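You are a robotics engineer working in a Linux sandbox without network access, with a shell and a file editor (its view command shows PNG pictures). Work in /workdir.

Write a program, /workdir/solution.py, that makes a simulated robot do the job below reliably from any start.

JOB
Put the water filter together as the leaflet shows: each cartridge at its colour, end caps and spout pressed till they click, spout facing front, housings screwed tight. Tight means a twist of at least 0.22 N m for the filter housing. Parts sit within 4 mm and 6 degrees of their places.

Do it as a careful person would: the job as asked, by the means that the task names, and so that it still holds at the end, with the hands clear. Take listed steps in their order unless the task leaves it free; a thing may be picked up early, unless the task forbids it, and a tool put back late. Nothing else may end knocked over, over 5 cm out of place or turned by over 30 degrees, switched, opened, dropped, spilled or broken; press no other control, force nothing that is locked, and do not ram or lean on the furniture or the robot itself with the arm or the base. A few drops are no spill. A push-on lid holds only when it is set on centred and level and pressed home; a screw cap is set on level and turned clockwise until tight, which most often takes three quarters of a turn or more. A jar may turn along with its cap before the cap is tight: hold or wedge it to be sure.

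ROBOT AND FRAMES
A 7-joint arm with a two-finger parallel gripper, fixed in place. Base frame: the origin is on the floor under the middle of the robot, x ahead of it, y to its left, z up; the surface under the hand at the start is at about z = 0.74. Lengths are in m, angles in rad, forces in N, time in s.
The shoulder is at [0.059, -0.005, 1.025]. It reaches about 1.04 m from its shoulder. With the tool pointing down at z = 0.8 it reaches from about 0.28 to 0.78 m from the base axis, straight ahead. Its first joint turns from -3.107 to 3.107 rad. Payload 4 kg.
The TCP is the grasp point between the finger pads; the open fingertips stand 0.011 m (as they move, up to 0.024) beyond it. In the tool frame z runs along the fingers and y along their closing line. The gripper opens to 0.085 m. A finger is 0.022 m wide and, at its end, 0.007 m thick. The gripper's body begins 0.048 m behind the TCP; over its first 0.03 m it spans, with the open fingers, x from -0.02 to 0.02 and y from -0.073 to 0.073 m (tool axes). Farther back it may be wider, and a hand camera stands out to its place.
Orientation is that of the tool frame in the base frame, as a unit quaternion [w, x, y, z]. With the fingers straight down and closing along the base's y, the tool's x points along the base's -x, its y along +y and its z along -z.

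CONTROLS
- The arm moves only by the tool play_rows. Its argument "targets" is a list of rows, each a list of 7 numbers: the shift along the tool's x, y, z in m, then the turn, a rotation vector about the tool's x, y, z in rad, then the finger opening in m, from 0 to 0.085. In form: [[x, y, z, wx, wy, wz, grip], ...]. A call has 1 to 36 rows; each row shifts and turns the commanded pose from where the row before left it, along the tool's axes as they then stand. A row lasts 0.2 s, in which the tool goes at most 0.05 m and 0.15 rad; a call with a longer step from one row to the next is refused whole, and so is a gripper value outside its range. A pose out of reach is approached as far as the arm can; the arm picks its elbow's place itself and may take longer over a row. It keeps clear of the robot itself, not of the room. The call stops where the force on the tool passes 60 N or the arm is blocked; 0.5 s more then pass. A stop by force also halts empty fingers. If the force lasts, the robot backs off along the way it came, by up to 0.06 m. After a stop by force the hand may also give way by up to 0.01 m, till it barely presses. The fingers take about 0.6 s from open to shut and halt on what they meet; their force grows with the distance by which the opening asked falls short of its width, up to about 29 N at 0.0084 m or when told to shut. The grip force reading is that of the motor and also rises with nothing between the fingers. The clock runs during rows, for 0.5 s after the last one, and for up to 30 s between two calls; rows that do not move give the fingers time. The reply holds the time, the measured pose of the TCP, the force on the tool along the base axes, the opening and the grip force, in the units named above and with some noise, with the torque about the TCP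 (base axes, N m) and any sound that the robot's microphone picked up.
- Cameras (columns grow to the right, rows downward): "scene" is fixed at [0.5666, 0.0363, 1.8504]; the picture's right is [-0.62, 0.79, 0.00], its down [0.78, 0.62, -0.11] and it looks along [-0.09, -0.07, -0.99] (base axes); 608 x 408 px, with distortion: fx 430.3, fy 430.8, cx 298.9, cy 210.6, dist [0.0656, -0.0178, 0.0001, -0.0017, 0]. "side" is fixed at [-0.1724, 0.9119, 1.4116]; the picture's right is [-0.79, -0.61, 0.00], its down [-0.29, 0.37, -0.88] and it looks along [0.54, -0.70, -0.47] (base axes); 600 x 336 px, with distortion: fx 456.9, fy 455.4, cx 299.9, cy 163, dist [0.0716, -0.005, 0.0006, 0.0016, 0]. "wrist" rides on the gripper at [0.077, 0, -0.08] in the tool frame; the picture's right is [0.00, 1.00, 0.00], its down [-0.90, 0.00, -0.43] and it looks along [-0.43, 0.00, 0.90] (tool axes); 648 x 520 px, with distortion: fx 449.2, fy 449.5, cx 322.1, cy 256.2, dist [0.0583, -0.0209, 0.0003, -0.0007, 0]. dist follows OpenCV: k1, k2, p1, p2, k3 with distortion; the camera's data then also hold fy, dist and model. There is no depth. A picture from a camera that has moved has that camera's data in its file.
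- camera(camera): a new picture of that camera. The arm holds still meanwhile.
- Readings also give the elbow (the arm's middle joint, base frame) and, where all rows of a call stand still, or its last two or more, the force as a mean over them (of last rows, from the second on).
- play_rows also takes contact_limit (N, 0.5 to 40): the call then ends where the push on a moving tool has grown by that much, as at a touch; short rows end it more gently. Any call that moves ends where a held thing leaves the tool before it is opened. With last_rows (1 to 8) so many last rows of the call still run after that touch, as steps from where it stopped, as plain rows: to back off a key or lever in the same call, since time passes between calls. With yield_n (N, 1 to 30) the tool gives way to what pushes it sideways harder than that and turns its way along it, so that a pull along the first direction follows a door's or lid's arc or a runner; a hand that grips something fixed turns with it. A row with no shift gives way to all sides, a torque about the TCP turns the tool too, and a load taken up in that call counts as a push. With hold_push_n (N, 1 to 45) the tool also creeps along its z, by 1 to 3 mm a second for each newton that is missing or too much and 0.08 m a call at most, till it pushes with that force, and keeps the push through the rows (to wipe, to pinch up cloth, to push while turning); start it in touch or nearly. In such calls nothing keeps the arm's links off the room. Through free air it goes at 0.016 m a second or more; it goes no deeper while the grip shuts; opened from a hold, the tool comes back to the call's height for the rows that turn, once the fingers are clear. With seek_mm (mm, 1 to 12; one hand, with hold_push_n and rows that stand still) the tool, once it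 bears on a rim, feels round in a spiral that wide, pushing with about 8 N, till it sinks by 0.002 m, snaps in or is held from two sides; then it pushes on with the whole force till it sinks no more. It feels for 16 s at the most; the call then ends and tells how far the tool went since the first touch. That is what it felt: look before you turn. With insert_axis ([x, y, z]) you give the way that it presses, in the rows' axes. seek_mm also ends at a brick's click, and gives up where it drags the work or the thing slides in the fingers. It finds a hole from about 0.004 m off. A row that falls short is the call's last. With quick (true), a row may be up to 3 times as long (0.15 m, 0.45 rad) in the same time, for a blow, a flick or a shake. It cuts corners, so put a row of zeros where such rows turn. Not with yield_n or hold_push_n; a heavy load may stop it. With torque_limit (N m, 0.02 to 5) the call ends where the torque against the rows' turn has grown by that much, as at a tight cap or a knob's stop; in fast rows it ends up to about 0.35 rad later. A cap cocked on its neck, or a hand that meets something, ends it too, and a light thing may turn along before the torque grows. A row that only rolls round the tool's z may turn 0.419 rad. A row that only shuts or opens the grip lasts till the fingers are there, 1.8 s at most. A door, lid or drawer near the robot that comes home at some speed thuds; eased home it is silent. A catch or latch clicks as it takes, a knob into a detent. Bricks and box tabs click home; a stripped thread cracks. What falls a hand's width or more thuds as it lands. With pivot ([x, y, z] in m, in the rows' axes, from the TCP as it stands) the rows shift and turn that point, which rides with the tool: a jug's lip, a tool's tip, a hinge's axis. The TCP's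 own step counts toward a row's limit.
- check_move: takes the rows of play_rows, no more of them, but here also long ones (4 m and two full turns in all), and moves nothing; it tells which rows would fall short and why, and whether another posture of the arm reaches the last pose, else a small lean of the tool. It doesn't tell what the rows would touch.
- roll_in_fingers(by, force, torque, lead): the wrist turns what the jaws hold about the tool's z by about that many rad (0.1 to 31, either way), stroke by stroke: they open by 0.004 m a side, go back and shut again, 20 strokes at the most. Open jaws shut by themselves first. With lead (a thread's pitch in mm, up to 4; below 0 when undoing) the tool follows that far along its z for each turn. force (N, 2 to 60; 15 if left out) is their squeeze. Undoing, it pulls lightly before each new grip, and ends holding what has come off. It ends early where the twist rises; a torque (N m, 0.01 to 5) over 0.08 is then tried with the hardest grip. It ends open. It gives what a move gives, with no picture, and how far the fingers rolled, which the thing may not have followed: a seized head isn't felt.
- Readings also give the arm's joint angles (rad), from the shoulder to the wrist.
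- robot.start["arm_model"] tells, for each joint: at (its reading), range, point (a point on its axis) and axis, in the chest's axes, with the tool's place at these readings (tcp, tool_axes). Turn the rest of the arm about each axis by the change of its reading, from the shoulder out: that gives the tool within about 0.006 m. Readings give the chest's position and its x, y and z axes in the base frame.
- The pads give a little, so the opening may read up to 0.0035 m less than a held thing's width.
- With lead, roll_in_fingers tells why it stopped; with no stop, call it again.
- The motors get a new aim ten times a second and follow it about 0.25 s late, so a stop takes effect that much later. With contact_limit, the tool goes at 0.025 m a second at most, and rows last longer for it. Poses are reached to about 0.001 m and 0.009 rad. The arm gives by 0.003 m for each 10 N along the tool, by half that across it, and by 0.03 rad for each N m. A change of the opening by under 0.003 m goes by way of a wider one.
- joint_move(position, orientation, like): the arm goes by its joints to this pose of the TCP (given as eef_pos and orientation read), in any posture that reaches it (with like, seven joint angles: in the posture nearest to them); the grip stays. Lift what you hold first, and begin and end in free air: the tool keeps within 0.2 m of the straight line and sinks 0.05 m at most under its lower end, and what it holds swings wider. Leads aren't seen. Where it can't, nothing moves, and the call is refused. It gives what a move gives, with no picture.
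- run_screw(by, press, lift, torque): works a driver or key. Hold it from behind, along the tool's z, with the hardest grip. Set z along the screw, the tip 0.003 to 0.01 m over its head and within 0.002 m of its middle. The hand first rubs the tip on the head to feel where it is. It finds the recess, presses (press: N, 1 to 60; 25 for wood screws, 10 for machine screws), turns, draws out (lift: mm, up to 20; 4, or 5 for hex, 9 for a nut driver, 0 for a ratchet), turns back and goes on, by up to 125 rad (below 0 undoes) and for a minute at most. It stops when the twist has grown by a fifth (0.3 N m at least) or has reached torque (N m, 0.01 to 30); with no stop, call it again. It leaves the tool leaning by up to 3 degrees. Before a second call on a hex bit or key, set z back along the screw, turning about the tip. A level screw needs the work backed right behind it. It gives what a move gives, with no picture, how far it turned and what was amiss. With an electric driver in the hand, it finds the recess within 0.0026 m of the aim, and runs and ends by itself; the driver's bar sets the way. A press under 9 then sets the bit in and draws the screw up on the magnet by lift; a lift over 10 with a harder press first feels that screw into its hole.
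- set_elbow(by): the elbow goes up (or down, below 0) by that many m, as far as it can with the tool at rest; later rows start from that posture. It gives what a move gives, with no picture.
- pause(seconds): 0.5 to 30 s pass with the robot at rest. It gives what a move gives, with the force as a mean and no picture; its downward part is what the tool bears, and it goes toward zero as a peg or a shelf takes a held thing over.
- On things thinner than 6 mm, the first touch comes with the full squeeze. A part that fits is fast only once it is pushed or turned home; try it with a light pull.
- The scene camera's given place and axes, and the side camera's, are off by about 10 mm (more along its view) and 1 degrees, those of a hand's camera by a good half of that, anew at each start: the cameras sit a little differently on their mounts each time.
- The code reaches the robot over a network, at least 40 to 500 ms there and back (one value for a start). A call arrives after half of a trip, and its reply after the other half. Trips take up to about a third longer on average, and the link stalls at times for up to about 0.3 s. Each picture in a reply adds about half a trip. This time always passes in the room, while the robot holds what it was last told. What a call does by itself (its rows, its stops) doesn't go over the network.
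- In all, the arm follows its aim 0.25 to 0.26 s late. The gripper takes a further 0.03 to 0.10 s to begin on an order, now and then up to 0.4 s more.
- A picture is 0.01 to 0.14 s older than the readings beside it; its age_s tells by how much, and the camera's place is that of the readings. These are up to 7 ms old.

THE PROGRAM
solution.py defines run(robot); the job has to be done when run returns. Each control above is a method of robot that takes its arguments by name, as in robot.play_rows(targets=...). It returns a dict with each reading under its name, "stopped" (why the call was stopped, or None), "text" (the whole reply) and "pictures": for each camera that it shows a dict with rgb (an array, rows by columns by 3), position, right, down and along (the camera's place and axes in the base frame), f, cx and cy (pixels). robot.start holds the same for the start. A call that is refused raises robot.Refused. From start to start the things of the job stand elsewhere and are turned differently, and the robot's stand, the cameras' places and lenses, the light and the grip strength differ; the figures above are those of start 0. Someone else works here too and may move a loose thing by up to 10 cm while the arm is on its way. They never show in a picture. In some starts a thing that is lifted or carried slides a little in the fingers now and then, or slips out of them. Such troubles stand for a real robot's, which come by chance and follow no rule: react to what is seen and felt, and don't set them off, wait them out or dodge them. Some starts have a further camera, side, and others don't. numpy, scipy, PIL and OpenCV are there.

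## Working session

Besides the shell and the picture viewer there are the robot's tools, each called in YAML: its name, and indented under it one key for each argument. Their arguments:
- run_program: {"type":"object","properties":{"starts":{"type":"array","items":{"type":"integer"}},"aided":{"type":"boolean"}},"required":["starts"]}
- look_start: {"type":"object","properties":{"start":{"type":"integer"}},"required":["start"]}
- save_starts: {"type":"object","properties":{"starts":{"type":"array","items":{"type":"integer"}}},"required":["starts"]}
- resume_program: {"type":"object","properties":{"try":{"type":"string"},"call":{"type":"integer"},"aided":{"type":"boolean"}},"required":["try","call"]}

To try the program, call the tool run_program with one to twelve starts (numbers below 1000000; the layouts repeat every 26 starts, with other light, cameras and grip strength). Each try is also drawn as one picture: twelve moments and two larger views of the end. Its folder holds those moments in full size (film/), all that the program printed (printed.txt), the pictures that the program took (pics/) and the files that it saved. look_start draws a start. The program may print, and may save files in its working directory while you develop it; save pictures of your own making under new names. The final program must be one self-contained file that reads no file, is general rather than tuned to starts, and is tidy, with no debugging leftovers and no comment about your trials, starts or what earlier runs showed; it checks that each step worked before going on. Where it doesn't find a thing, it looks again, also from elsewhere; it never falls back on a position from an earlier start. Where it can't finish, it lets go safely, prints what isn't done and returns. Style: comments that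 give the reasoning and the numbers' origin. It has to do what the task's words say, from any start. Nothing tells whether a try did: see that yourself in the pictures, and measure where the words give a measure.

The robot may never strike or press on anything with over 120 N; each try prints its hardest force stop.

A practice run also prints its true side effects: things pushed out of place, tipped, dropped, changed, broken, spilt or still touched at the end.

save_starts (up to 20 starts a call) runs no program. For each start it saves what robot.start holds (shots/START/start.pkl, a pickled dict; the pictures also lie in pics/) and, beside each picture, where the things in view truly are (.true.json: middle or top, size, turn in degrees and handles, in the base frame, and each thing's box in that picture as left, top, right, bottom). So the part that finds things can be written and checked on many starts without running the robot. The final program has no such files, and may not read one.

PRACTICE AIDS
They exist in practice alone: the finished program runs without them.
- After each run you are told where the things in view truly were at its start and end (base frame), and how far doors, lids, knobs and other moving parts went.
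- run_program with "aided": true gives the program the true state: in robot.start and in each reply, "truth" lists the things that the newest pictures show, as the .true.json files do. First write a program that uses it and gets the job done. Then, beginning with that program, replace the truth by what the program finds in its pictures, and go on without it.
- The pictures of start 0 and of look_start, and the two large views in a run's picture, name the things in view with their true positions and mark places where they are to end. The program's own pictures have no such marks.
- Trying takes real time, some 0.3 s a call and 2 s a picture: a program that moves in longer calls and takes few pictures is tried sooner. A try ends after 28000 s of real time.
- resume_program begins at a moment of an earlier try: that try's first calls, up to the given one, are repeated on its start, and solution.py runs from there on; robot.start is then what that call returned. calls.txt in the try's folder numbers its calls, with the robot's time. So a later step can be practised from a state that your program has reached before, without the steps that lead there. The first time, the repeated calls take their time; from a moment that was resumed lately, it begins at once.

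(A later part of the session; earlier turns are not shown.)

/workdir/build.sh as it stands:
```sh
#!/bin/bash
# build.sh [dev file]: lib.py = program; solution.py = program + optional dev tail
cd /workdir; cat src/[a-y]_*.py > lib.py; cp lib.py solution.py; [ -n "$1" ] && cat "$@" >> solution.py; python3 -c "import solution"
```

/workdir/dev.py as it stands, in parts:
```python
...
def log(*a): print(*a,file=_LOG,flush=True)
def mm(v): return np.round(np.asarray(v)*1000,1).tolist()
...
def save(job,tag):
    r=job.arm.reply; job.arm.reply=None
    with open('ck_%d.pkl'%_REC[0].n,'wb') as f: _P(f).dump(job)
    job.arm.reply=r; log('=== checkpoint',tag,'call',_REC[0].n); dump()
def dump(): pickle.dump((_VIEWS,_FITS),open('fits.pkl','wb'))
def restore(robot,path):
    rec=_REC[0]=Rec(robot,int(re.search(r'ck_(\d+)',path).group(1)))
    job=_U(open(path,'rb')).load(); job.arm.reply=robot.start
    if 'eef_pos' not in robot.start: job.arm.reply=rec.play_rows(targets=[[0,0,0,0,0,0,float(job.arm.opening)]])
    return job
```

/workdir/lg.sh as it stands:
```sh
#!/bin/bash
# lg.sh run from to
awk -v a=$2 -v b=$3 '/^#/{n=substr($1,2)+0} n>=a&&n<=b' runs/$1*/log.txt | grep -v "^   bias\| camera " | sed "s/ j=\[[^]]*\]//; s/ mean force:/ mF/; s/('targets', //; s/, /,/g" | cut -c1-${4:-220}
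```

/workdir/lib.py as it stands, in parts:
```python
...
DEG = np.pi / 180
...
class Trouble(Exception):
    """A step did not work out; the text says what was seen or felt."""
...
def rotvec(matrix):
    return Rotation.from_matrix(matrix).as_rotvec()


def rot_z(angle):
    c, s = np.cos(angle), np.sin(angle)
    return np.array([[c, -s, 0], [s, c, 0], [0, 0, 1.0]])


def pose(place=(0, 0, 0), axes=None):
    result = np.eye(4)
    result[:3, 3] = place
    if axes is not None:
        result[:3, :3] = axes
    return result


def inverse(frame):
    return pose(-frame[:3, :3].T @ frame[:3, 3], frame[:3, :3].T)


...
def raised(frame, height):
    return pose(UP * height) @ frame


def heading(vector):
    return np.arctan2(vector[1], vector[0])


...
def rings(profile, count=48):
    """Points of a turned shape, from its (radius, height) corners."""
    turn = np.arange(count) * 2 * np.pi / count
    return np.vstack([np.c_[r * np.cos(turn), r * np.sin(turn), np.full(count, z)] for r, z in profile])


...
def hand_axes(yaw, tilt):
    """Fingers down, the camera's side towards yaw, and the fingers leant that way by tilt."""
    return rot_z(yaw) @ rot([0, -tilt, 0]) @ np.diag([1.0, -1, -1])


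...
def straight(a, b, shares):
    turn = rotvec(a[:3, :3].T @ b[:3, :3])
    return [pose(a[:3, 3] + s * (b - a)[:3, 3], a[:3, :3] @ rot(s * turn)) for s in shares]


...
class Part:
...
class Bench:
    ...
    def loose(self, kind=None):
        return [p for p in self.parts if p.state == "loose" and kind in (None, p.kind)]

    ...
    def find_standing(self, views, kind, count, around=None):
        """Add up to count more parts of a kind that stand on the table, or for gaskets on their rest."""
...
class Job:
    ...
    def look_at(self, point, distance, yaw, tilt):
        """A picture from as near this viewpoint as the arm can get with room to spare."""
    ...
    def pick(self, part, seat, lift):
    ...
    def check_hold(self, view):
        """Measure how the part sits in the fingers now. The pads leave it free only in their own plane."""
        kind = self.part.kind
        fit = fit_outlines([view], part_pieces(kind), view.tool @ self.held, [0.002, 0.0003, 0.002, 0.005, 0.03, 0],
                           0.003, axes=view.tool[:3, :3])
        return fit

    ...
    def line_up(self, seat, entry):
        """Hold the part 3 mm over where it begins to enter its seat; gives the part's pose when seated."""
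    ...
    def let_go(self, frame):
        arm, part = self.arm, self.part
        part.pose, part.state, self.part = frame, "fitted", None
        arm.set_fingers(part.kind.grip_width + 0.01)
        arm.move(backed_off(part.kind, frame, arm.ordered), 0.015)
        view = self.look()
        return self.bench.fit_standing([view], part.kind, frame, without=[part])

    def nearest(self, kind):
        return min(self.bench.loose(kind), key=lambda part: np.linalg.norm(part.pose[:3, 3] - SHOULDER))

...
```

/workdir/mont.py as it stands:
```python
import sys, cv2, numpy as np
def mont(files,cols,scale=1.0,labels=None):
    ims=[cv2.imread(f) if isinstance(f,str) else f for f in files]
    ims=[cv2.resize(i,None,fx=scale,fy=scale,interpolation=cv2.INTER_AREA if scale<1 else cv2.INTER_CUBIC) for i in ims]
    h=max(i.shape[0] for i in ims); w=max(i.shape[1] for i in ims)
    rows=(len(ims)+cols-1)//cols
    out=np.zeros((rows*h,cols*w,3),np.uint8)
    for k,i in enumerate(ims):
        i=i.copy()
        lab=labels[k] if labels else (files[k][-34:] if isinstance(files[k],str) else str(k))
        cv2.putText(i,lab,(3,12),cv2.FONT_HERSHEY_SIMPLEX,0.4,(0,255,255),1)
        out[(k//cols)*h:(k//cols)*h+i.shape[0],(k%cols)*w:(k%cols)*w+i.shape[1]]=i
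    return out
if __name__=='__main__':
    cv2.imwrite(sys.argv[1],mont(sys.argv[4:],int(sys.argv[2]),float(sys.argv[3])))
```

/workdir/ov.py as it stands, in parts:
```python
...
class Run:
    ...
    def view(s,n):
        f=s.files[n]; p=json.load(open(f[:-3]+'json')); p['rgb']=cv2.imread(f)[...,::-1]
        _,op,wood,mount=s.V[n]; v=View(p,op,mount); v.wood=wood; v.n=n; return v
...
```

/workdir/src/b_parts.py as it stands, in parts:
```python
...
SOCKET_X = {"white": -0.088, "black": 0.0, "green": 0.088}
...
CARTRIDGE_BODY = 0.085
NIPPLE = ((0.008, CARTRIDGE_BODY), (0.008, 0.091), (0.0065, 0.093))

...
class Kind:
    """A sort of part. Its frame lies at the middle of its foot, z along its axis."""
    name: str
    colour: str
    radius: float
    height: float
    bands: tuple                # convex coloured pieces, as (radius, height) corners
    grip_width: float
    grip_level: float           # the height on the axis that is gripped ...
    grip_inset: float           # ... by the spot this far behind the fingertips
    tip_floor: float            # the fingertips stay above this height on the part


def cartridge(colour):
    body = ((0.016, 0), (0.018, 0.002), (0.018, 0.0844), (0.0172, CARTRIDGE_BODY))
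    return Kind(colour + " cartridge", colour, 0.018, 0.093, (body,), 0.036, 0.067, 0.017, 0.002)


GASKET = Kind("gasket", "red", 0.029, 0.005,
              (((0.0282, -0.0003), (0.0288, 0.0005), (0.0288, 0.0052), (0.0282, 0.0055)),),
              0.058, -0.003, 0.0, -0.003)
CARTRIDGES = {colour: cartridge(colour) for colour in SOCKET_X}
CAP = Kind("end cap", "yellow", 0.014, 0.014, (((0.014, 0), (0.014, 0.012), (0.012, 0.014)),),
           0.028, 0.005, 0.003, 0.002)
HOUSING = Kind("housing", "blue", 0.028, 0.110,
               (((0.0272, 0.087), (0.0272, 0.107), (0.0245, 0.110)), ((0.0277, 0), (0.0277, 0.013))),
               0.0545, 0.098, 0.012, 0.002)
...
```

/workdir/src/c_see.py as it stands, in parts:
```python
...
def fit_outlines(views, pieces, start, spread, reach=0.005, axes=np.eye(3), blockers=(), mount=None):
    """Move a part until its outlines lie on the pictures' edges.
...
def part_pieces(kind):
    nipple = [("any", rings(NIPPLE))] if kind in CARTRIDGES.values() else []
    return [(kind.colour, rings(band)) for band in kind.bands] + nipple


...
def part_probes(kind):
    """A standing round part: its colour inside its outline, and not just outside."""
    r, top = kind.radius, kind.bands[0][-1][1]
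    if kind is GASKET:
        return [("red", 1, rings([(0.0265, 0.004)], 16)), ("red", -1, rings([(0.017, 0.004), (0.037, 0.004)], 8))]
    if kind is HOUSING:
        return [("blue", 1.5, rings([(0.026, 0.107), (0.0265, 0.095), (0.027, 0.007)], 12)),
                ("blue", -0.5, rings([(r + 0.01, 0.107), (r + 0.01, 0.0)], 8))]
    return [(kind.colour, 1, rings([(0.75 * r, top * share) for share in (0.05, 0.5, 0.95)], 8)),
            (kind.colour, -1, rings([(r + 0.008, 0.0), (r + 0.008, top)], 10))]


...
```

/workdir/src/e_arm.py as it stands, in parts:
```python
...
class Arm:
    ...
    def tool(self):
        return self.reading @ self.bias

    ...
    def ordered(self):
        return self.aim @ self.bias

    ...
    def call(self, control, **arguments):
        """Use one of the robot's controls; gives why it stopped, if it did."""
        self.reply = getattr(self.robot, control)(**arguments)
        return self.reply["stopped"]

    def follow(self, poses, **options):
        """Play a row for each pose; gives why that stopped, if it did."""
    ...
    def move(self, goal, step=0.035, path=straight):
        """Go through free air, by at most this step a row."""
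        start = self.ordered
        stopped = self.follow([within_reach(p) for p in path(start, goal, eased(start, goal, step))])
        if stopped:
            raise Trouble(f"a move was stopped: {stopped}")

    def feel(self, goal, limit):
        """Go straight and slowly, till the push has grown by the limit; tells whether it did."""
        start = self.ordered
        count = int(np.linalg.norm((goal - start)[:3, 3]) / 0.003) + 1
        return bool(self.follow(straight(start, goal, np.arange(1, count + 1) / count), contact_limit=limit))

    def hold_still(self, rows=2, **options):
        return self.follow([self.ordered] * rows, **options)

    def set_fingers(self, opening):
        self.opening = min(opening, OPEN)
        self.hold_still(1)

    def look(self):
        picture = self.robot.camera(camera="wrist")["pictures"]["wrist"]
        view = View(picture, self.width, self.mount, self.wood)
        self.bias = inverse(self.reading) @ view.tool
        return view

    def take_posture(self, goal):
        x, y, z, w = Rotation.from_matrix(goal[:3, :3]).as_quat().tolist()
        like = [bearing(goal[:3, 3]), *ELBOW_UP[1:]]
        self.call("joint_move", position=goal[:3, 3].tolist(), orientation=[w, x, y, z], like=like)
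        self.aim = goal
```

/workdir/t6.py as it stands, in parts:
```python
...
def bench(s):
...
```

```bash
cd /workdir; cat runs/008*/printed.txt; ./lg.sh 008 0 400 330 | awk '/^   off/{printf " OFF %s",substr($0,8);next}{printf "\n%s",$0}' | sed 's/ M=\[[^]]*\]//; s/the force on the tool changed by.*as the tool got/TOUCH/'
```

```text
#229 313.3  move 6 p=[561.1,-22.5,1015.6] F=[0.6,0.2,0.3] w=46.7/0  OFF [0.8,0.4,0.4] [0.0,-0.0,0.0]
#230 316.5 joint_move take_posture [] p=[550.2,49.6,1030.1] F=[-0.1,1.0,-0.9] w=46.7/0 
#231 318.7  move<travel 7 p=[584.4,157.6,912.7] F=[-0.1,0.3,-0.1] w=46.7/0  OFF [-0.0,0.1,-0.7] [-2.0,-5.9,-1.0]
#232 319.6  move<travel 1 p=[583.8,157.8,898.4] F=[-0.3,-0.4,0.8] w=46.7/0  OFF [-0.6,0.3,-0.0] [-0.2,-3.7,1.2]
   fit 0 run<_run_code any q=0.70 seen=1.00 at=[585.2,157.6,768.0] d=[0.2,-0.1,0.0] r=[0.0,0.0,0.0] 
#234 322.3  move<travel<pick 1 p=[584.0,157.3,907.7] F=[0.0,-0.1,-0.3] w=48.6/0  OFF [-0.4,-0.2,-0.2] [-0.2,0.3,1.2]
#235 324.8  move<travel<pick 9 p=[600.6,307.3,908.1] F=[-0.8,0.7,0.2] w=48.6/0  OFF [-0.1,0.2,0.2] [-2.2,0.7,-2.2]
   fit 1 fit_standing<still_there yellow q=0.86 seen=1.00 at=[601.2,307.0,740.0] d=[0.4,-0.2,0.0] r=[0.0,0.0,0.0] 
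#237 327.1  move<travel<pick 6 p=[601.0,305.5,787.6] F=[-0.3,-0.4,0.5] w=48.4/0  OFF [0.1,-1.4,-0.3] [-1.0,0.9,-2.2]
   fit 2 fit_standing<still_there yellow q=0.94 seen=1.00 at=[601.6,307.0,740.0] d=[0.3,-0.0,0.0] r=[0.0,0.0,0.0] 
#239 329.7  feel<pick [8),('contact_limit',4)] p=[601.2,306.8,765.3] F=[0.4,0.1,0.1] w=48.4/0  OFF [0.0,0.2,0.0] [-0.9,1.6,-1.4]
#240 331.0  hold_still<set_fingers<pick 1 p=[601.2,306.9,765.4] F=[-0.5,0.5,-0.3] w=27.3/37 mF [-0.09,0.01,0.14] OFF [0.0,0.3,0.1] [0.5,4.1,-1.4]
#241 332.5  move<pick 4 p=[600.8,307.2,785.9] F=[0.0,-0.1,-0.2] w=27.3/37  OFF [-0.4,0.6,0.6] [0.5,4.1,-1.4]
   fit 3 check_hold<pick yellow q=0.64 seen=0.61 at=[601.3,307.8,760.7] d=[0.2,0.0,-0.5] r=[-0.02,-0.65,-0.0] 
#243 335.0  move<travel<line_up 6 p=[600.7,307.4,905.4] F=[0.1,0.1,0.1] w=27.3/37  OFF [-0.5,0.8,0.1] [0.5,4.1,-1.4]
#244 337.2  move<travel<line_up 7 p=[583.6,157.4,907.3] F=[-0.3,0.6,0.1] w=27.3/37  OFF [-1.1,0.2,2.0] [1.2,2.1,-4.3]
#245 338.1  move<travel<line_up 1 p=[584.0,157.6,897.1] F=[-0.1,0.6,0.8] w=27.3/36  OFF [-0.7,0.4,0.4] [1.2,2.1,-4.3]
   fit 4 check_hold<line_up yellow q=0.49 seen=0.62 at=[583.9,157.7,870.9] d=[-0.2,0.1,0.5] r=[0.03,0.77,0.0] 
   fit 5 fit_base<line_up grey q=0.99 seen=0.32 at=[577.6,70.1,768.0] d=[0.3,0.0,0.0] r=[0.0,0.0,0.02] 
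#247 339.7  move<line_up 3 p=[585.1,157.4,889.9] F=[-0.3,0.8,0.2] w=27.3/37  OFF [-0.1,-0.1,0.1] [1.6,2.2,-4.3]
=== checkpoint cap above call 247
#248 341.6  feel [5),('contact_limit',4)] p=[584.8,157.5,878.7] F=[-0.3,0.1,0.9] w=27.3/36 heard: snap | stopped in row 5: TOUCH OFF [-0.4,0.0,-0.0] [1.6,2.2,-4.3]
   cap off seat [-0.3,0.1,-0.1]
   fit 6 check_hold<run yellow q=0.48 seen=0.61 at=[584.8,157.8,851.8] d=[-0.3,0.1,0.8] r=[0.02,2.01,-0.0] 
#250 342.9  move 1 p=[584.9,157.5,878.7] F=[-0.4,0.7,2.1] w=27.3/37  OFF [-0.3,0.0,1.5] [1.6,2.2,-4.3]
   cap off seat [0.0,0.4,-0.4]
#251 343.8  move 1 p=[585.0,157.6,878.7] F=[-0.4,-0.1,5.2] w=27.3/36  OFF [-0.2,0.1,3.0] [1.6,2.2,-4.3]
   cap off seat [0.1,0.5,-0.4]
#252 344.6  move 1 p=[585.3,157.6,878.6] F=[-1.0,-0.4,7.0] w=27.3/37  OFF [0.1,0.1,4.4] [1.6,2.2,-4.3]
   cap off seat [0.4,0.5,-0.5]
#253 345.5  move 1 p=[585.8,158.0,878.7] F=[-1.2,-1.4,10.4] w=27.3/37  OFF [0.6,0.5,6.0] [1.5,4.2,-4.3]
   cap off seat [1.0,0.9,-0.4]
#254 346.4  move 1 p=[585.8,158.0,878.7] F=[-1.5,-0.8,12.2] w=27.3/37  OFF [0.6,0.5,7.5] [1.3,6.2,-4.3]
   cap off seat [1.0,0.9,-0.4]
   fit 7 check_hold<run yellow q=0.51 seen=0.62 at=[585.7,158.1,851.2] d=[-0.6,0.2,1.6] r=[-0.01,2.95,0.0] 
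#256 347.7  move 1 p=[585.0,157.9,878.8] F=[0.2,-0.9,0.2] w=27.3/37  OFF [-0.2,0.4,0.1] [1.5,4.2,-4.3]
   cap off seat [0.2,0.6,-0.1]
#257 348.7  hold_still<set_fingers<let_go 1 p=[585.0,157.9,878.8] F=[0.5,-0.3,0.2] w=37.7/0 mF [0.21,-0.27,0.04] OFF [-0.2,0.4,0.1] [1.5,4.2,-4.3]
#258 350.0  move<let_go 3 p=[585.0,157.7,901.8] F=[-0.2,0.0,-0.1] w=37.7/0  OFF [-0.1,0.3,1.0] [1.5,4.2,-4.3]
   fit 8 fit_standing<let_go yellow q=0.68 seen=1.00 at=[584.7,158.0,853.0] d=[-0.4,0.3,0.0] r=[0.0,0.0,0.0] 
=== checkpoint cap call 259
#260 351.3  move<travel 1 p=[585.1,157.3,914.0] F=[-0.1,0.0,-0.7] w=37.7/0  OFF [0.0,-0.1,0.5] [1.6,2.2,-4.3]
#261 353.0  move<travel 5 p=[575.5,69.9,913.2] F=[-0.8,0.5,0.4] w=37.7/0  OFF [-1.7,0.0,-0.3] [3.2,-2.4,-3.4]
#262 353.9  move<travel 1 p=[577.2,69.8,898.5] F=[0.6,-0.1,0.0] w=37.7/0  OFF [0.0,-0.1,-0.0] [3.2,-2.4,-3.4]
   fit 9 run<_run_code any q=0.96 seen=1.00 at=[577.0,70.6,768.0] d=[-0.3,0.5,0.0] r=[0.0,0.0,0.0] 
#264 356.4  move<travel<pick 1 p=[576.3,69.9,907.6] F=[-0.5,0.0,-0.5] w=47.8/0  OFF [-0.9,0.0,0.0] [3.2,-2.4,-3.4]
#265 360.3  move<travel<pick 15 p=[588.8,406.8,907.3] F=[0.6,-0.3,0.1] w=47.8/0  OFF [-0.5,0.9,-0.3] [-1.0,-0.1,-2.8]
   fit 10 fit_standing<still_there yellow q=0.80 seen=1.00 at=[589.6,406.5,740.0] d=[0.6,-0.1,0.0] r=[0.0,0.0,0.0] 
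#267 362.5  move<travel<pick 6 p=[588.4,406.2,788.0] F=[0.4,-0.3,-1.0] w=47.8/0  OFF [-0.8,-0.4,-0.2] [1.0,0.3,0.0]
   fit 11 fit_standing<still_there yellow q=0.99 seen=1.00 at=[589.7,406.3,740.0] d=[0.1,-0.2,0.0] r=[0.0,0.0,0.0] 
#269 365.1  feel<pick [8),('contact_limit',4)] p=[588.3,406.2,764.9] F=[-0.2,-0.4,-0.3] w=47.8/0  OFF [-0.7,0.2,-0.5] [1.7,-0.6,-2.2]
#270 366.4  hold_still<set_fingers<pick 1 p=[588.6,406.2,766.3] F=[0.7,-0.6,0.0] w=27.4/36 mF [-0.06,0.09,0.1] OFF [-0.4,0.2,0.9] [0.9,1.2,5.9]
#271 367.9  move<pick 4 p=[588.6,406.6,786.6] F=[0.8,0.2,-0.4] w=27.4/36  OFF [-0.4,0.6,1.2] [2.0,3.9,5.9]
   fit 12 check_hold<pick yellow q=0.90 seen=0.61 at=[589.5,407.2,760.5] d=[0.3,0.0,-0.6] r=[0.01,-1.02,-0.0] 
#273 370.5  move<travel<line_up 6 p=[588.6,406.1,922.3] F=[0.1,0.0,0.0] w=27.4/37  OFF [-0.4,0.1,1.9] [0.9,1.2,5.9]
#274 374.2  move<travel<line_up 15 p=[575.0,70.7,921.0] F=[-0.4,-0.5,-0.8] w=26.7/37  OFF [-1.2,0.0,0.6] [-2.7,-2.2,-1.0]
#275 375.1  move<travel<line_up 1 p=[575.3,70.1,898.7] F=[0.0,-0.4,0.2] w=26.7/37  OFF [-0.9,-0.6,1.0] [-2.7,-2.2,-1.0]
   fit 13 check_hold<line_up yellow q=0.49 seen=0.60 at=[575.3,70.2,870.7] d=[-0.3,0.1,1.2] r=[-0.01,2.09,0.0] 
   fit 14 fit_base<line_up grey q=0.81 seen=0.50 at=[577.5,70.0,768.0] d=[0.2,-0.1,0.0] r=[0.0,0.0,0.02] 
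#277 376.7  move<line_up 3 p=[575.7,70.2,891.2] F=[0.6,-0.1,0.7] w=26.7/37  OFF [-1.0,-0.1,0.4] [-2.2,-1.5,-1.5]
=== checkpoint cap above call 277
#278 378.7  feel [5),('contact_limit',4)] p=[576.7,70.4,879.4] F=[0.9,-0.6,-0.2] w=26.7/37 heard: snap | stopped in row 5: TOUCH OFF [0.0,0.1,0.0] [-4.2,-1.7,-1.5]
   cap off seat [0.0,0.0,-0.4]
   fit 15 check_hold<run yellow q=0.56 seen=0.60 at=[577.1,70.9,852.3] d=[0.0,0.1,0.7] r=[0.03,2.45,0.0] 
#280 380.7  feel [5),('contact_limit',25)] p=[577.6,70.7,878.6] F=[-1.5,-0.5,15.6] w=25.9/37  OFF [1.1,0.8,11.2] [-1.8,4.7,-3.4]
   cap off seat [1.2,0.7,-0.8]
   fit 16 check_hold<run yellow q=0.54 seen=0.57 at=[577.1,70.5,851.0] d=[-1.0,0.2,0.7] r=[-0.01,2.23,0.0] 
#282 381.9  move 1 p=[576.4,70.4,878.5] F=[2.2,-0.3,0.0] w=25.9/37  OFF [-0.1,0.5,-0.1] [-3.9,6.6,-1.4]
   cap off seat [-0.0,-0.2,-1.4]
#283 383.0  hold_still<set_fingers<let_go 1 p=[575.7,70.5,878.7] F=[-0.2,0.5,0.4] w=37.8/0 mF [0.62,0.24,0.17] OFF [-0.8,0.6,0.1] [-1.1,-3.2,-3.4]
#284 384.3  move<let_go 3 p=[575.4,70.4,901.3] F=[0.4,0.2,0.0] w=37.8/0  OFF [-1.1,0.5,0.2] [-1.1,-3.2,-3.4]
   fit 17 fit_standing<let_go yellow q=0.73 seen=1.00 at=[577.1,70.3,853.0] d=[0.2,-0.3,0.0] r=[0.0,0.0,0.0] 
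=== checkpoint cap call 285
#286 385.6  move<travel 1 p=[575.5,70.1,913.5] F=[-0.3,0.5,0.7] w=37.8/0  OFF [-1.0,0.2,0.5] [-1.1,-3.2,-3.4]
#287 387.4  move<travel 5 p=[567.8,-17.4,913.5] F=[0.2,0.3,0.4] w=37.8/0  OFF [-1.2,0.4,0.6] [1.0,-1.4,-2.5]
#288 388.2  move<travel 1 p=[568.2,-17.0,898.2] F=[-0.3,-0.4,-0.4] w=37.8/0  OFF [-0.8,0.8,0.3] [-1.0,-1.4,-2.8]
   fit 18 run<_run_code any q=0.92 seen=1.00 at=[570.0,-18.0,768.0] d=[0.4,-0.5,0.0] r=[0.0,0.0,0.0] 
#290 390.9  move<travel<pick 1 p=[568.0,-17.2,909.9] F=[0.2,-0.3,-1.0] w=47.9/0  OFF [-1.0,0.6,-0.3] [-3.0,-1.4,-3.0]
#291 395.7  move<travel<pick 20 p=[700.6,412.0,910.9] F=[0.5,0.5,0.4] w=47.9/0  OFF [-0.8,1.1,0.7] [-0.4,-2.8,3.7]
   fit 19 fit_standing<still_there yellow q=0.83 seen=1.00 at=[711.7,416.5,740.0] d=[0.5,-0.4,0.0] r=[0.0,0.0,0.0] 
#293 397.9  move<travel<pick 6 p=[701.0,411.0,790.2] F=[-0.1,-0.5,0.5] w=47.9/0  OFF [-0.9,0.5,-0.2] [-2.7,-1.2,3.4]
   fit 20 fit_standing<still_there yellow q=0.99 seen=1.00 at=[711.7,416.6,740.0] d=[0.1,0.0,0.0] r=[0.0,0.0,0.0] 
#295 400.7  feel<pick [8),('contact_limit',4)] p=[706.0,413.9,768.2] F=[-0.7,-0.2,0.6] w=47.9/0  OFF [-0.8,0.3,0.7] [-2.8,1.0,3.0]
#296 401.9  hold_still<set_fingers<pick 1 p=[706.0,413.9,768.3] F=[-0.2,-0.4,0.2] w=27.4/37 mF [0.57,0.12,-0.19] OFF [-0.8,0.3,0.8] [-2.8,1.0,3.0]
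#297 403.4  move<pick 4 p=[706.1,413.8,788.3] F=[-0.1,0.4,-0.2] w=27.4/37  OFF [-0.7,0.2,0.8] [-2.8,1.0,3.0]
   fit 21 check_hold<pick yellow q=0.82 seen=0.65 at=[711.5,417.1,760.7] d=[0.2,-0.0,-0.7] r=[0.0,-1.16,-0.0] 
#299 406.2  move<travel<line_up 6 p=[705.8,414.5,923.6] F=[0.3,0.2,-1.0] w=27.4/36  OFF [-1.0,0.9,1.1] [-2.8,1.0,3.0]
#300 410.9  move<travel<line_up 20 p=[563.4,-16.1,923.9] F=[0.2,0.5,0.1] w=27.4/36  OFF [-0.5,-0.2,1.4] [4.1,1.5,-1.9]
#301 411.8  move<travel<line_up 1 p=[563.3,-15.8,900.5] F=[0.6,-0.6,-0.9] w=27.4/36  OFF [-0.6,0.1,1.1] [2.1,1.9,-2.1]
   fit 22 check_hold<line_up yellow q=0.67 seen=0.65 at=[568.2,-17.3,873.2] d=[-0.4,0.2,-1.4] r=[-0.03,-0.22,0.0] 
   fit 23 fit_base<line_up grey q=0.99 seen=0.26 at=[577.3,70.2,768.0] d=[0.0,0.1,0.0] r=[0.0,0.0,0.02] 
#303 413.4  move<line_up 3 p=[563.6,-15.9,894.2] F=[-0.5,0.0,-0.1] w=27.4/37  OFF [-0.7,0.5,1.6] [1.0,-1.5,-2.4]
=== checkpoint cap above call 303
#304 415.4  feel [5),('contact_limit',4)] p=[564.5,-15.5,881.2] F=[0.3,1.3,0.9] w=27.0/37 heard: snap | stopped in row 5: TOUCH OFF [0.2,0.9,-0.0] [5.2,-0.2,-1.8]
   cap off seat [0.3,1.1,-0.4]
   fit 24 check_hold<run yellow q=0.73 seen=0.63 at=[569.6,-16.8,854.0] d=[-0.3,0.1,-1.5] r=[-0.03,-0.05,0.0] 
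#306 418.5  hold_still [10),('hold_push_n',22)] p=[568.9,-17.7,880.6] F=[-4.6,0.9,20.4] w=26.2/37 mF [-4.51,0.42,18.3] OFF [4.6,-1.3,-0.6] [5.0,10.1,-1.5]
   cap off seat [5.0,-1.2,-1.0]
   fit 25 check_hold<run yellow q=0.76 seen=0.59 at=[573.3,-18.5,854.2] d=[-1.3,-0.0,-2.5] r=[0.06,-1.81,0.0] 
#308 419.7  move 1 p=[568.9,-17.7,880.6] F=[-5.0,0.4,21.3] w=26.2/37 mF [-4.89,0.58,21.42] OFF [-0.0,0.0,0.0] [-0.0,-0.0,0.0]
   cap off seat [5.1,-1.1,-0.9]
#309 421.3  hold_still<set_fingers<let_go 1 p=[568.8,-18.1,880.7] F=[-0.1,0.9,-0.8] w=38.1/0 mF [-0.04,0.06,0.24] OFF [-0.1,-0.4,0.1] [-0.0,0.0,0.0]
#310 422.6  move<let_go 3 p=[561.3,-14.6,890.2] F=[0.2,0.3,0.9] w=38.1/0  OFF [-1.7,1.0,-12.7] [-2.9,-5.8,-0.8]
   fit 26 fit_standing<let_go yellow q=0.81 seen=1.00 at=[569.4,-17.6,853.0] d=[-0.6,0.4,0.0] r=[0.0,0.0,0.0] 
=== checkpoint cap call 311
```

```bash
cd /workdir
tail -3 runs/008*/calls.txt; cat > lg.sh <<'E'
#!/bin/bash
# lg.sh run from to [width]
awk -v a=$2 -v b=$3 '/^#/{n=substr($1,2)+0} n>=a&&n<=b' runs/$1*/log.txt | grep -v "^   bias\| camera " | sed "s/ j=\[[^]]*\]//; s/ mean force:/ mF/; s/('targets', //; s/, /,/g; s/the force on the tool changed by.*as the tool got/TOUCH/" | cut -c1-${4:-400} | awk '/^   off/{printf " OFF %s",$2;next}{printf "\n%s",$0}'; echo
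E
python3 - <<'E'
s=open('/workdir/src/e_arm.py').read()
s=s.replace('''            raise Trouble(f"a move was stopped: {stopped}")
''','''            raise Trouble(f"a move was stopped: {stopped}")
        # In free air the readings scatter round the commanded pose; a large gap means that a control has moved it.
        gap = np.linalg.norm((self.reading - self.aim)[:3, 3]) + 0.15 * np.linalg.norm(rotvec((inverse(self.aim) @ self.reading)[:3, :3]))
        self.aim, = straight(self.aim, self.reading, [1 if gap > 0.005 else 0.2])
''')
open('/workdir/src/e_arm.py','w').write(s)
E
cat > exp.py <<'E'
def run(robot):
    job=restore(robot,'/workdir/runs/008_start1/ck_311.pkl'); arm,bench=job.arm,job.bench
    try:
        arm.aim=arm.reading
        arm.move(raised(arm.ordered,.12)); arm.take_posture(pose([.55,-.05,1.03],hand_axes(0,0)))
        v=job.look_at(np.array([.55,-.25,.8]),.35,0,25*DEG); bench.find_standing([v],HOUSING,1); log(len(bench.loose(HOUSING)))
        for colour,mode in zip(SOCKET_X,(0,1)):
            seat=bench.base@pose([SOCKET_X[colour],0,.005])
            job.pick(job.nearest(HOUSING),seat,.105)
            frame=job.line_up(seat,.094)
            def dz(): log('   off seat',mm((arm.tool@held-frame)[:3,3]),'yaw %.2f'%heading((arm.tool@held)[:,0]),arm.reply['moment'],arm.reply['joint angles'][6]); log('   seat',mm((arm.tool@held-frame)[:3,3]),'yaw %.2f'%heading((arm.tool@held)[:,0]))
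            held=job.held
            arm.feel(raised(frame,.02)@inverse(job.held),4); dz()
            job.check_hold(job.look())
            arm.feel(raised(frame,-.003)@inverse(job.held),4); dz()
            job.check_hold(job.look()); save(job,'housing on neck')
            if mode==0:
                arm.call('roll_in_fingers',by=12,force=20,torque=.3,lead=3); dz(); arm.aim=arm.reading
                job.look()
                arm.set_fingers(0)
                for i in range(4):
                    arm.follow([arm.ordered@pose(axes=rot_z(.02))]); dz()
                    if abs(arm.reply['moment'][2])>.3: break
                arm.aim=arm.reading
            else:
                arm.follow([arm.ordered@pose(axes=rot_z(-.3*(i+1))) for i in range(4)]); dz()
                for k in range(4):
                    for j in range(3):
                        s=arm.follow([arm.ordered@pose([0,0,.0001*(i+1)],rot_z(.2*(i+1))) for i in range(4)],torque_limit=.1); dz()
                        if s: break
                    if s: break
                    arm.set_fingers(.066); arm.follow([arm.ordered@pose(axes=rot_z(-.4*(i+1))) for i in range(6)]); arm.set_fingers(0)
                arm.aim=arm.reading
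                for k in range(3):
                    s=arm.follow([arm.ordered@pose(axes=rot_z(.02*(i+1))) for i in range(15)],torque_limit=.25); dz(); arm.aim=arm.reading
                    if s: break
                arm.hold_still(3); dz()
            job.let_go(frame); save(job,'housing')
    except Exception:
        import traceback; traceback.print_exc()
    dump()
E
./build.sh dev.py exp.py
```

```text
309 421.3 s play_rows
310 422.6 s play_rows
311 422.8 s camera
```

resume_program:
  try: "008_start1"
  call: 311
  aided: true

```text
start 1: the program ran to its end; ended at 434 s after 7 calls; force stops 0; side effects: none; picture: runs/009_start1/film.png
truly, at the start (base frame, m): water filter base middle [0.576, 0.058, 0.763], turned -95.0 degrees; housing gasket middle [0.44, 0.494, 0.758], turned -72.0 degrees; sediment cartridge middle [0.678, 0.361, 0.786], turned -88.0 degrees; housing gasket middle [0.466, 0.413, 0.758], turned -72.0 degrees; carbon cartridge middle [0.658, 0.513, 0.786], turned -98.0 degrees; housing gasket middle [0.493, 0.332, 0.758], turned -72.0 degrees; mineral cartridge middle [0.717, 0.287, 0.786], turned -117.0 degrees; cartridge end cap middle [0.712, 0.416, 0.747], turned -95.0 degrees; filter housing middle [0.447, -0.178, 0.795], turned -80.0 degrees; cartridge end cap middle [0.589, 0.406, 0.747], turned -104.0 degrees; filter housing middle [0.589, -0.3, 0.795], turned -71.0 degrees; cartridge end cap middle [0.601, 0.307, 0.747], turned -99.0 degrees; filter housing middle [0.561, -0.17, 0.795], turned -120.0 degrees; filter spout middle [0.707, -0.327, 0.831], turned -126.0 degrees; water filter leaflet middle [0.81, -0.012, 0.873], turned -77.0 degrees; spout block middle [0.719, -0.336, 0.752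], turned -126.0 degrees
truly, at the end (base frame, m): water filter base middle [0.576, 0.058, 0.763], turned -95.0 degrees; housing gasket middle [0.57, -0.018, 0.77], turned -166.0 degrees; sediment cartridge middle [0.585, 0.158, 0.814], turned -63.0 degrees; housing gasket middle [0.577, 0.07, 0.77], turned -91.0 degrees; carbon cartridge middle [0.577, 0.07, 0.814], turned -94.0 degrees; housing gasket middle [0.585, 0.158, 0.77], turned -121.0 degrees; mineral cartridge middle [0.569, -0.018, 0.814], turned -107.0 degrees; cartridge end cap middle [0.569, -0.018, 0.86], turned -143.0 degrees; filter housing middle [0.447, -0.178, 0.795], turned -80.0 degrees; cartridge end cap middle [0.577, 0.07, 0.86], turned -148.0 degrees; filter housing middle [0.589, -0.3, 0.795], turned -71.0 degrees; cartridge end cap middle [0.585, 0.158, 0.86], turned -118.0 degrees; filter housing middle [0.561, -0.17, 0.795], turned -120.0 degrees; filter spout middle [0.707, -0.327, 0.831], turned -126.0 degrees; spout block middle [0.719, -0.336, 0.752], turned -126.0 degrees; water filter leaflet middle [0.81, -0.012, 0.873], turned -77.0 degrees
Traceback (most recent call last):
  File "solution.py", line 1154, in run
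    job.pick(job.nearest(HOUSING),seat,.105)
    ~~~~~~~~^^^^^^^^^^^^^^^^^^^^^^^^^^^^^^^^
  File "solution.py", line 1018, in pick
    raise Trouble(f"the {kind.name} is not where it was")
<run_path>.Trouble: the housing is not where it was
```

```bash
cd /workdir; wc -l solution.py; ./lg.sh 009 0 400 | sed 's/ M=\[[^]]*\]//'; python3 ov.py 009 0 p315
```

```text
1186 solution.py

#312 424.3  move 6 p=[561.7,-15.6,1009.5] F=[0.5,0.2,0.3] w=38.3/0  OFF [0.4,-1.2,0.7]
#313 426.5 joint_move take_posture [] p=[549.9,-50.1,1030.5] F=[-0.1,1.0,-0.9] w=38.3/0 
#314 429.3  move<travel<look_at 10 p=[519.8,-236.3,1045.3] F=[-0.1,0.0,0.1] w=38.3/0  OFF [-0.4,-0.7,0.2]
#315 430.1  hold_still<look_at 1 p=[520.1,-235.9,1045.1] F=[0.6,0.5,0.2] w=38.3/0 mF [-0.1,-0.14,0.31] OFF [0.0,-0.1,-0.0]
2
#317 433.2  move<travel<pick 9 p=[447.3,-178.6,879.8] F=[0.1,0.6,0.3] w=75.2/0  OFF [0.2,0.3,-0.7]
   fit 0 fit_standing<still_there blue q=0.44 seen=1.00 at=[447.8,-177.9,740.0] d=[0.6,0.5,0.0] r=[0.0,0.0,0.0] Traceback (most recent call last):
  File "/workdir/ov.py", line 22, in <module>
    if a[0]=='p': ims.append(cv2.resize(R.view(int(a[1:])).rgb[...,::-1].astype(np.uint8),None,fx=2,fy=2)); continue
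                                        ~~~~~~^^^^^^^^^^^^
  File "/workdir/ov.py", line 11, in view
    f=s.files[n]; p=json.load(open(f[:-3]+'json')); p['rgb']=cv2.imread(f)[...,::-1]
      ~~~~~~~^^^
KeyError: 315
```

View /workdir/v/a.png

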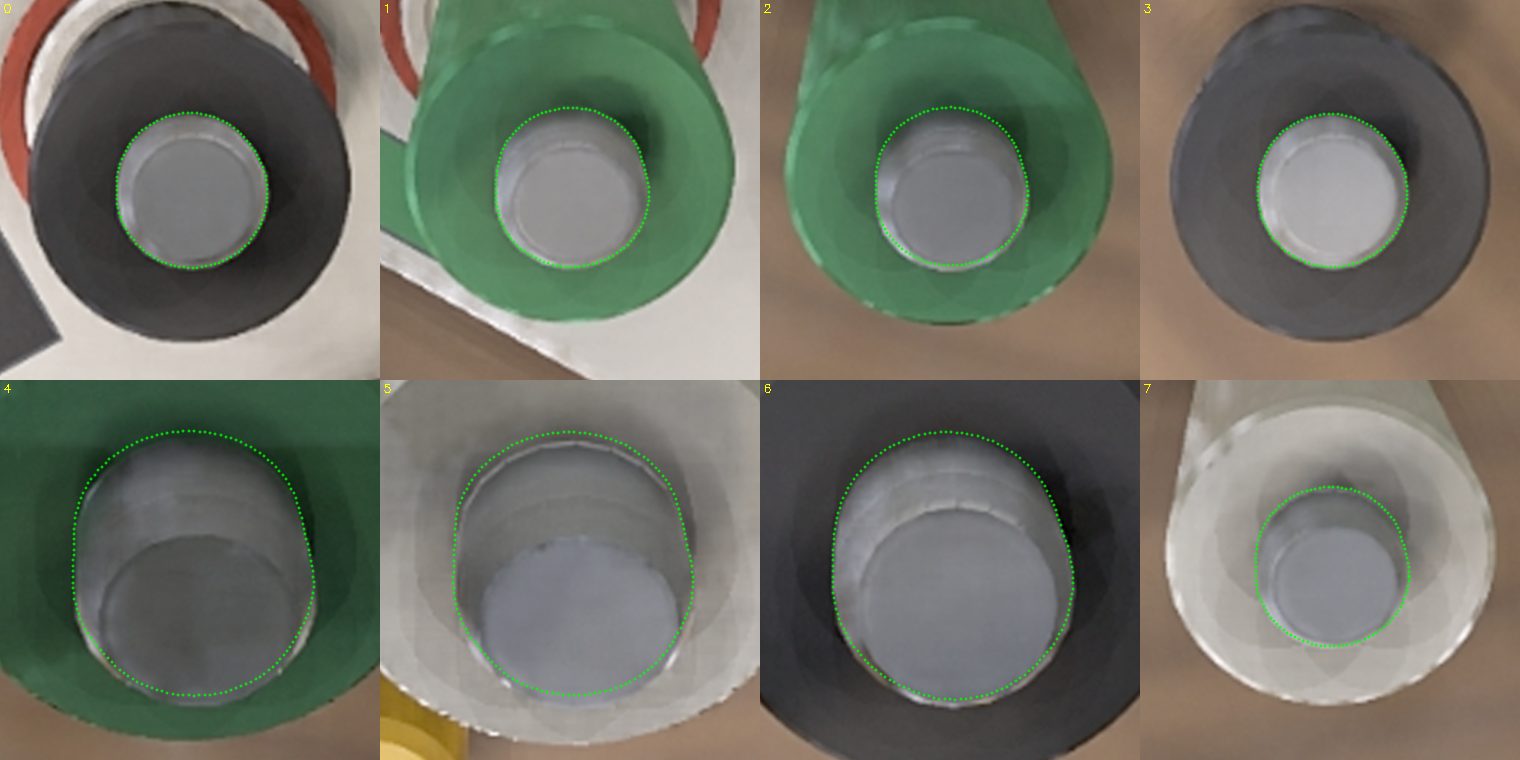

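```bash
cd /workdir && rm v/a.png; python3 ov.py 009 0 p316
```

```text
(no output)
```

View /workdir/v/a.png

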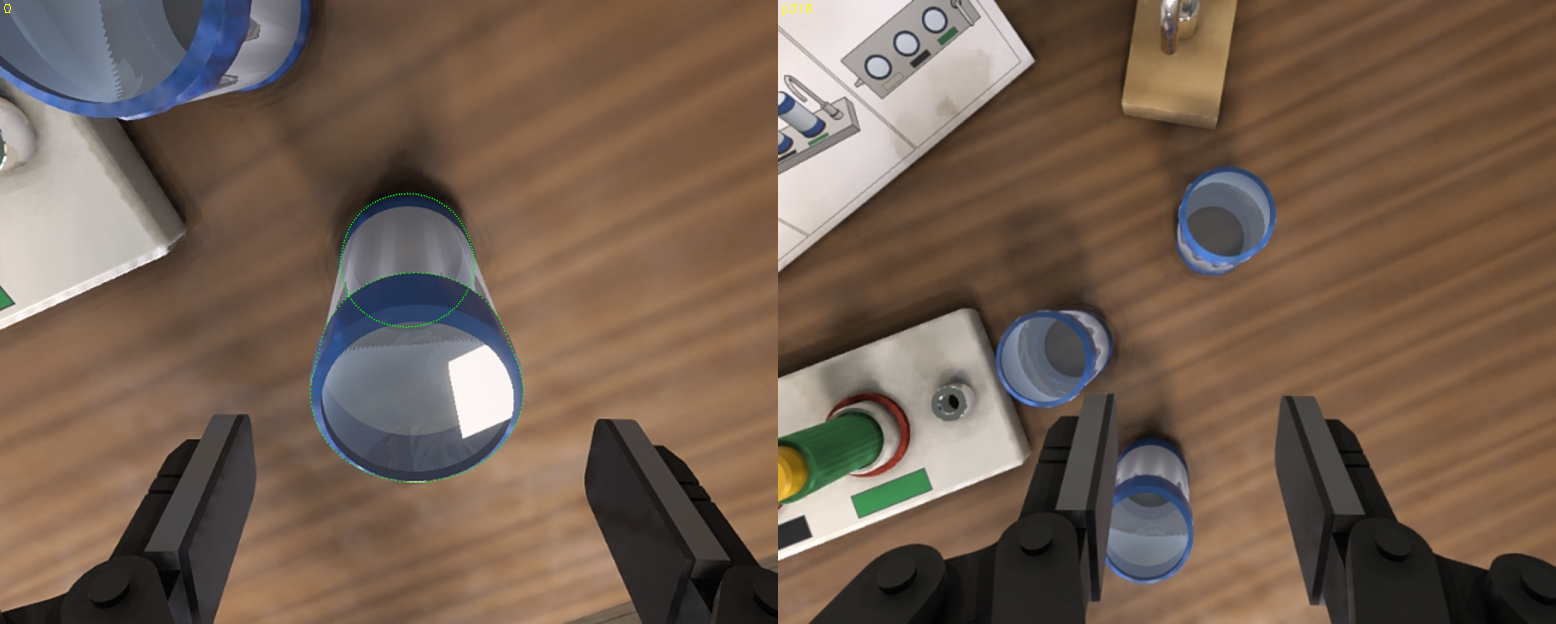

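```bash
cd /workdir && python3 - <<'E'
s=open('src/c_see.py').read()
s=s.replace('''    nipple = [("any", rings(NIPPLE))] if kind in CARTRIDGES.values() else []
    return [(kind.colour, rings(band)) for band in kind.bands] + nipple
''','''    pieces = [(kind.colour, rings(kind.profile))]
    if kind is HOUSING:
        return pieces + [("any", rings(HOUSING_FOOT + kind.profile))]
    return pieces + [("any", rings(NIPPLE))] if kind in CARTRIDGES.values() else pieces
''')
s=s.replace("r, top = kind.radius, kind.bands[0][-1][1]","r, top = kind.radius, kind.profile[-1][1]")
open('src/c_see.py','w').write(s)
s=open('src/b_parts.py').read()
s=s.replace("    bands: tuple                # convex coloured pieces, as (radius, height) corners","    profile: tuple              # what has that colour, as (radius, height) corners")
s=s.replace("0.093, (body,),","0.093, body,")
s=s.replace("(((0.0282, -0.0003), (0.0288, 0.0005), (0.0288, 0.0052), (0.0282, 0.0055)),)","((0.0282, -0.0003), (0.0288, 0.0005), (0.0288, 0.0052), (0.0282, 0.0055))")
s=s.replace("(((0.014, 0), (0.014, 0.012), (0.012, 0.014)),)","((0.014, 0), (0.014, 0.012), (0.012, 0.014))")
s=s.replace("(((0.0272, 0.087), (0.0272, 0.107), (0.0245, 0.110)), ((0.0277, 0), (0.0277, 0.013))),","((0.0272, 0.087), (0.0272, 0.107), (0.0245, 0.110)),")
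s=s.replace("NIPPLE = ","HOUSING_FOOT = ((0.0277, 0), (0.0277, 0.013))      # clear plastic joins this band to the top one\nNIPPLE = ")
open('src/b_parts.py','w').write(s)
s=open('exp.py').read()
s=s.replace("v=job.look_at(np.array([.55,-.25,.8]),.35,0,25*DEG); bench.find_standing([v],HOUSING,1); log(len(bench.loose(HOUSING)))","bench.parts.append(Part(HOUSING,pose([.5886,-.2996,.74])))")
open('exp.py','w').write(s)
E
./build.sh dev.py exp.py; python3 - <<'E'
from ov import *
R=Run('009')
for n in R.V:
  for P in ([.4478,-.1779],[.5612,-.1697],[.5886,-.2996]):
    f=fit_outlines([R.view(n)],part_pieces(HOUSING),pose([*P,.74]),[.004,.004,0,0,0,0],.004); print(n,f.quality,f.seen,f.pose[:2,3])
E
```

```text
316 0.7430167597765364 0.5966666666666667 [ 0.44771629 -0.17782635]
316 0.8692579505300353 0.9433333333333334 [ 0.56133924 -0.16989235]
316 0.93 1.0 [ 0.58892794 -0.29924552]
318 0.6666666666666666 1.0 [ 0.44789838 -0.17793409]
318 0.8426966292134831 0.2966666666666667 [ 0.56189642 -0.16965198]
318 0.0 0.0 [ 0.5886 -0.2996]
```

resume_program:
  try: "008_start1"
  call: 311
  aided: true

```text
start 1: the program ran to its end; ended at 606 s after 78 calls; force stops 0; side effects: none; picture: runs/010_start1/film.png
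truly, at the start (base frame, m): water filter base middle [0.576, 0.058, 0.763], turned -95.0 degrees; housing gasket middle [0.44, 0.494, 0.758], turned -72.0 degrees; sediment cartridge middle [0.678, 0.361, 0.786], turned -88.0 degrees; housing gasket middle [0.466, 0.413, 0.758], turned -72.0 degrees; carbon cartridge middle [0.658, 0.513, 0.786], turned -98.0 degrees; housing gasket middle [0.493, 0.332, 0.758], turned -72.0 degrees; mineral cartridge middle [0.717, 0.287, 0.786], turned -117.0 degrees; cartridge end cap middle [0.712, 0.416, 0.747], turned -95.0 degrees; filter housing middle [0.447, -0.178, 0.795], turned -80.0 degrees; cartridge end cap middle [0.589, 0.406, 0.747], turned -104.0 degrees; filter housing middle [0.589, -0.3, 0.795], turned -71.0 degrees; cartridge end cap middle [0.601, 0.307, 0.747], turned -99.0 degrees; filter housing middle [0.561, -0.17, 0.795], turned -120.0 degrees; filter spout middle [0.707, -0.327, 0.831], turned -126.0 degrees; water filter leaflet middle [0.81, -0.012, 0.873], turned -77.0 degrees; spout block middle [0.719, -0.336, 0.752], turned -126.0 degrees
truly, at the end (base frame, m): water filter base middle [0.575, 0.058, 0.763], turned -94.0 degrees; housing gasket middle [0.57, -0.018, 0.77], turned -165.0 degrees; sediment cartridge middle [0.582, 0.158, 0.814], turned -62.0 degrees; housing gasket middle [0.576, 0.07, 0.77], turned -90.0 degrees; carbon cartridge middle [0.576, 0.071, 0.814], turned -93.0 degrees; housing gasket middle [0.582, 0.158, 0.77], turned -120.0 degrees; mineral cartridge middle [0.57, -0.018, 0.814], turned -105.0 degrees; cartridge end cap middle [0.57, -0.018, 0.86], turned -141.0 degrees; filter housing middle [0.582, 0.158, 0.831], turned -16.0 degrees; cartridge end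 cap middle [0.576, 0.071, 0.86], turned -147.0 degrees; filter housing middle [0.589, -0.3, 0.795], turned -71.0 degrees; cartridge end cap middle [0.582, 0.158, 0.86], turned -117.0 degrees; filter housing middle [0.576, 0.07, 0.832], turned 61.0 degrees; filter spout middle [0.707, -0.327, 0.831], turned -126.0 degrees; water filter leaflet middle [0.81, -0.012, 0.873], turned -77.0 degrees; gasket rest middle [0.466, 0.413, 0.748], turned -71.0 degrees
```

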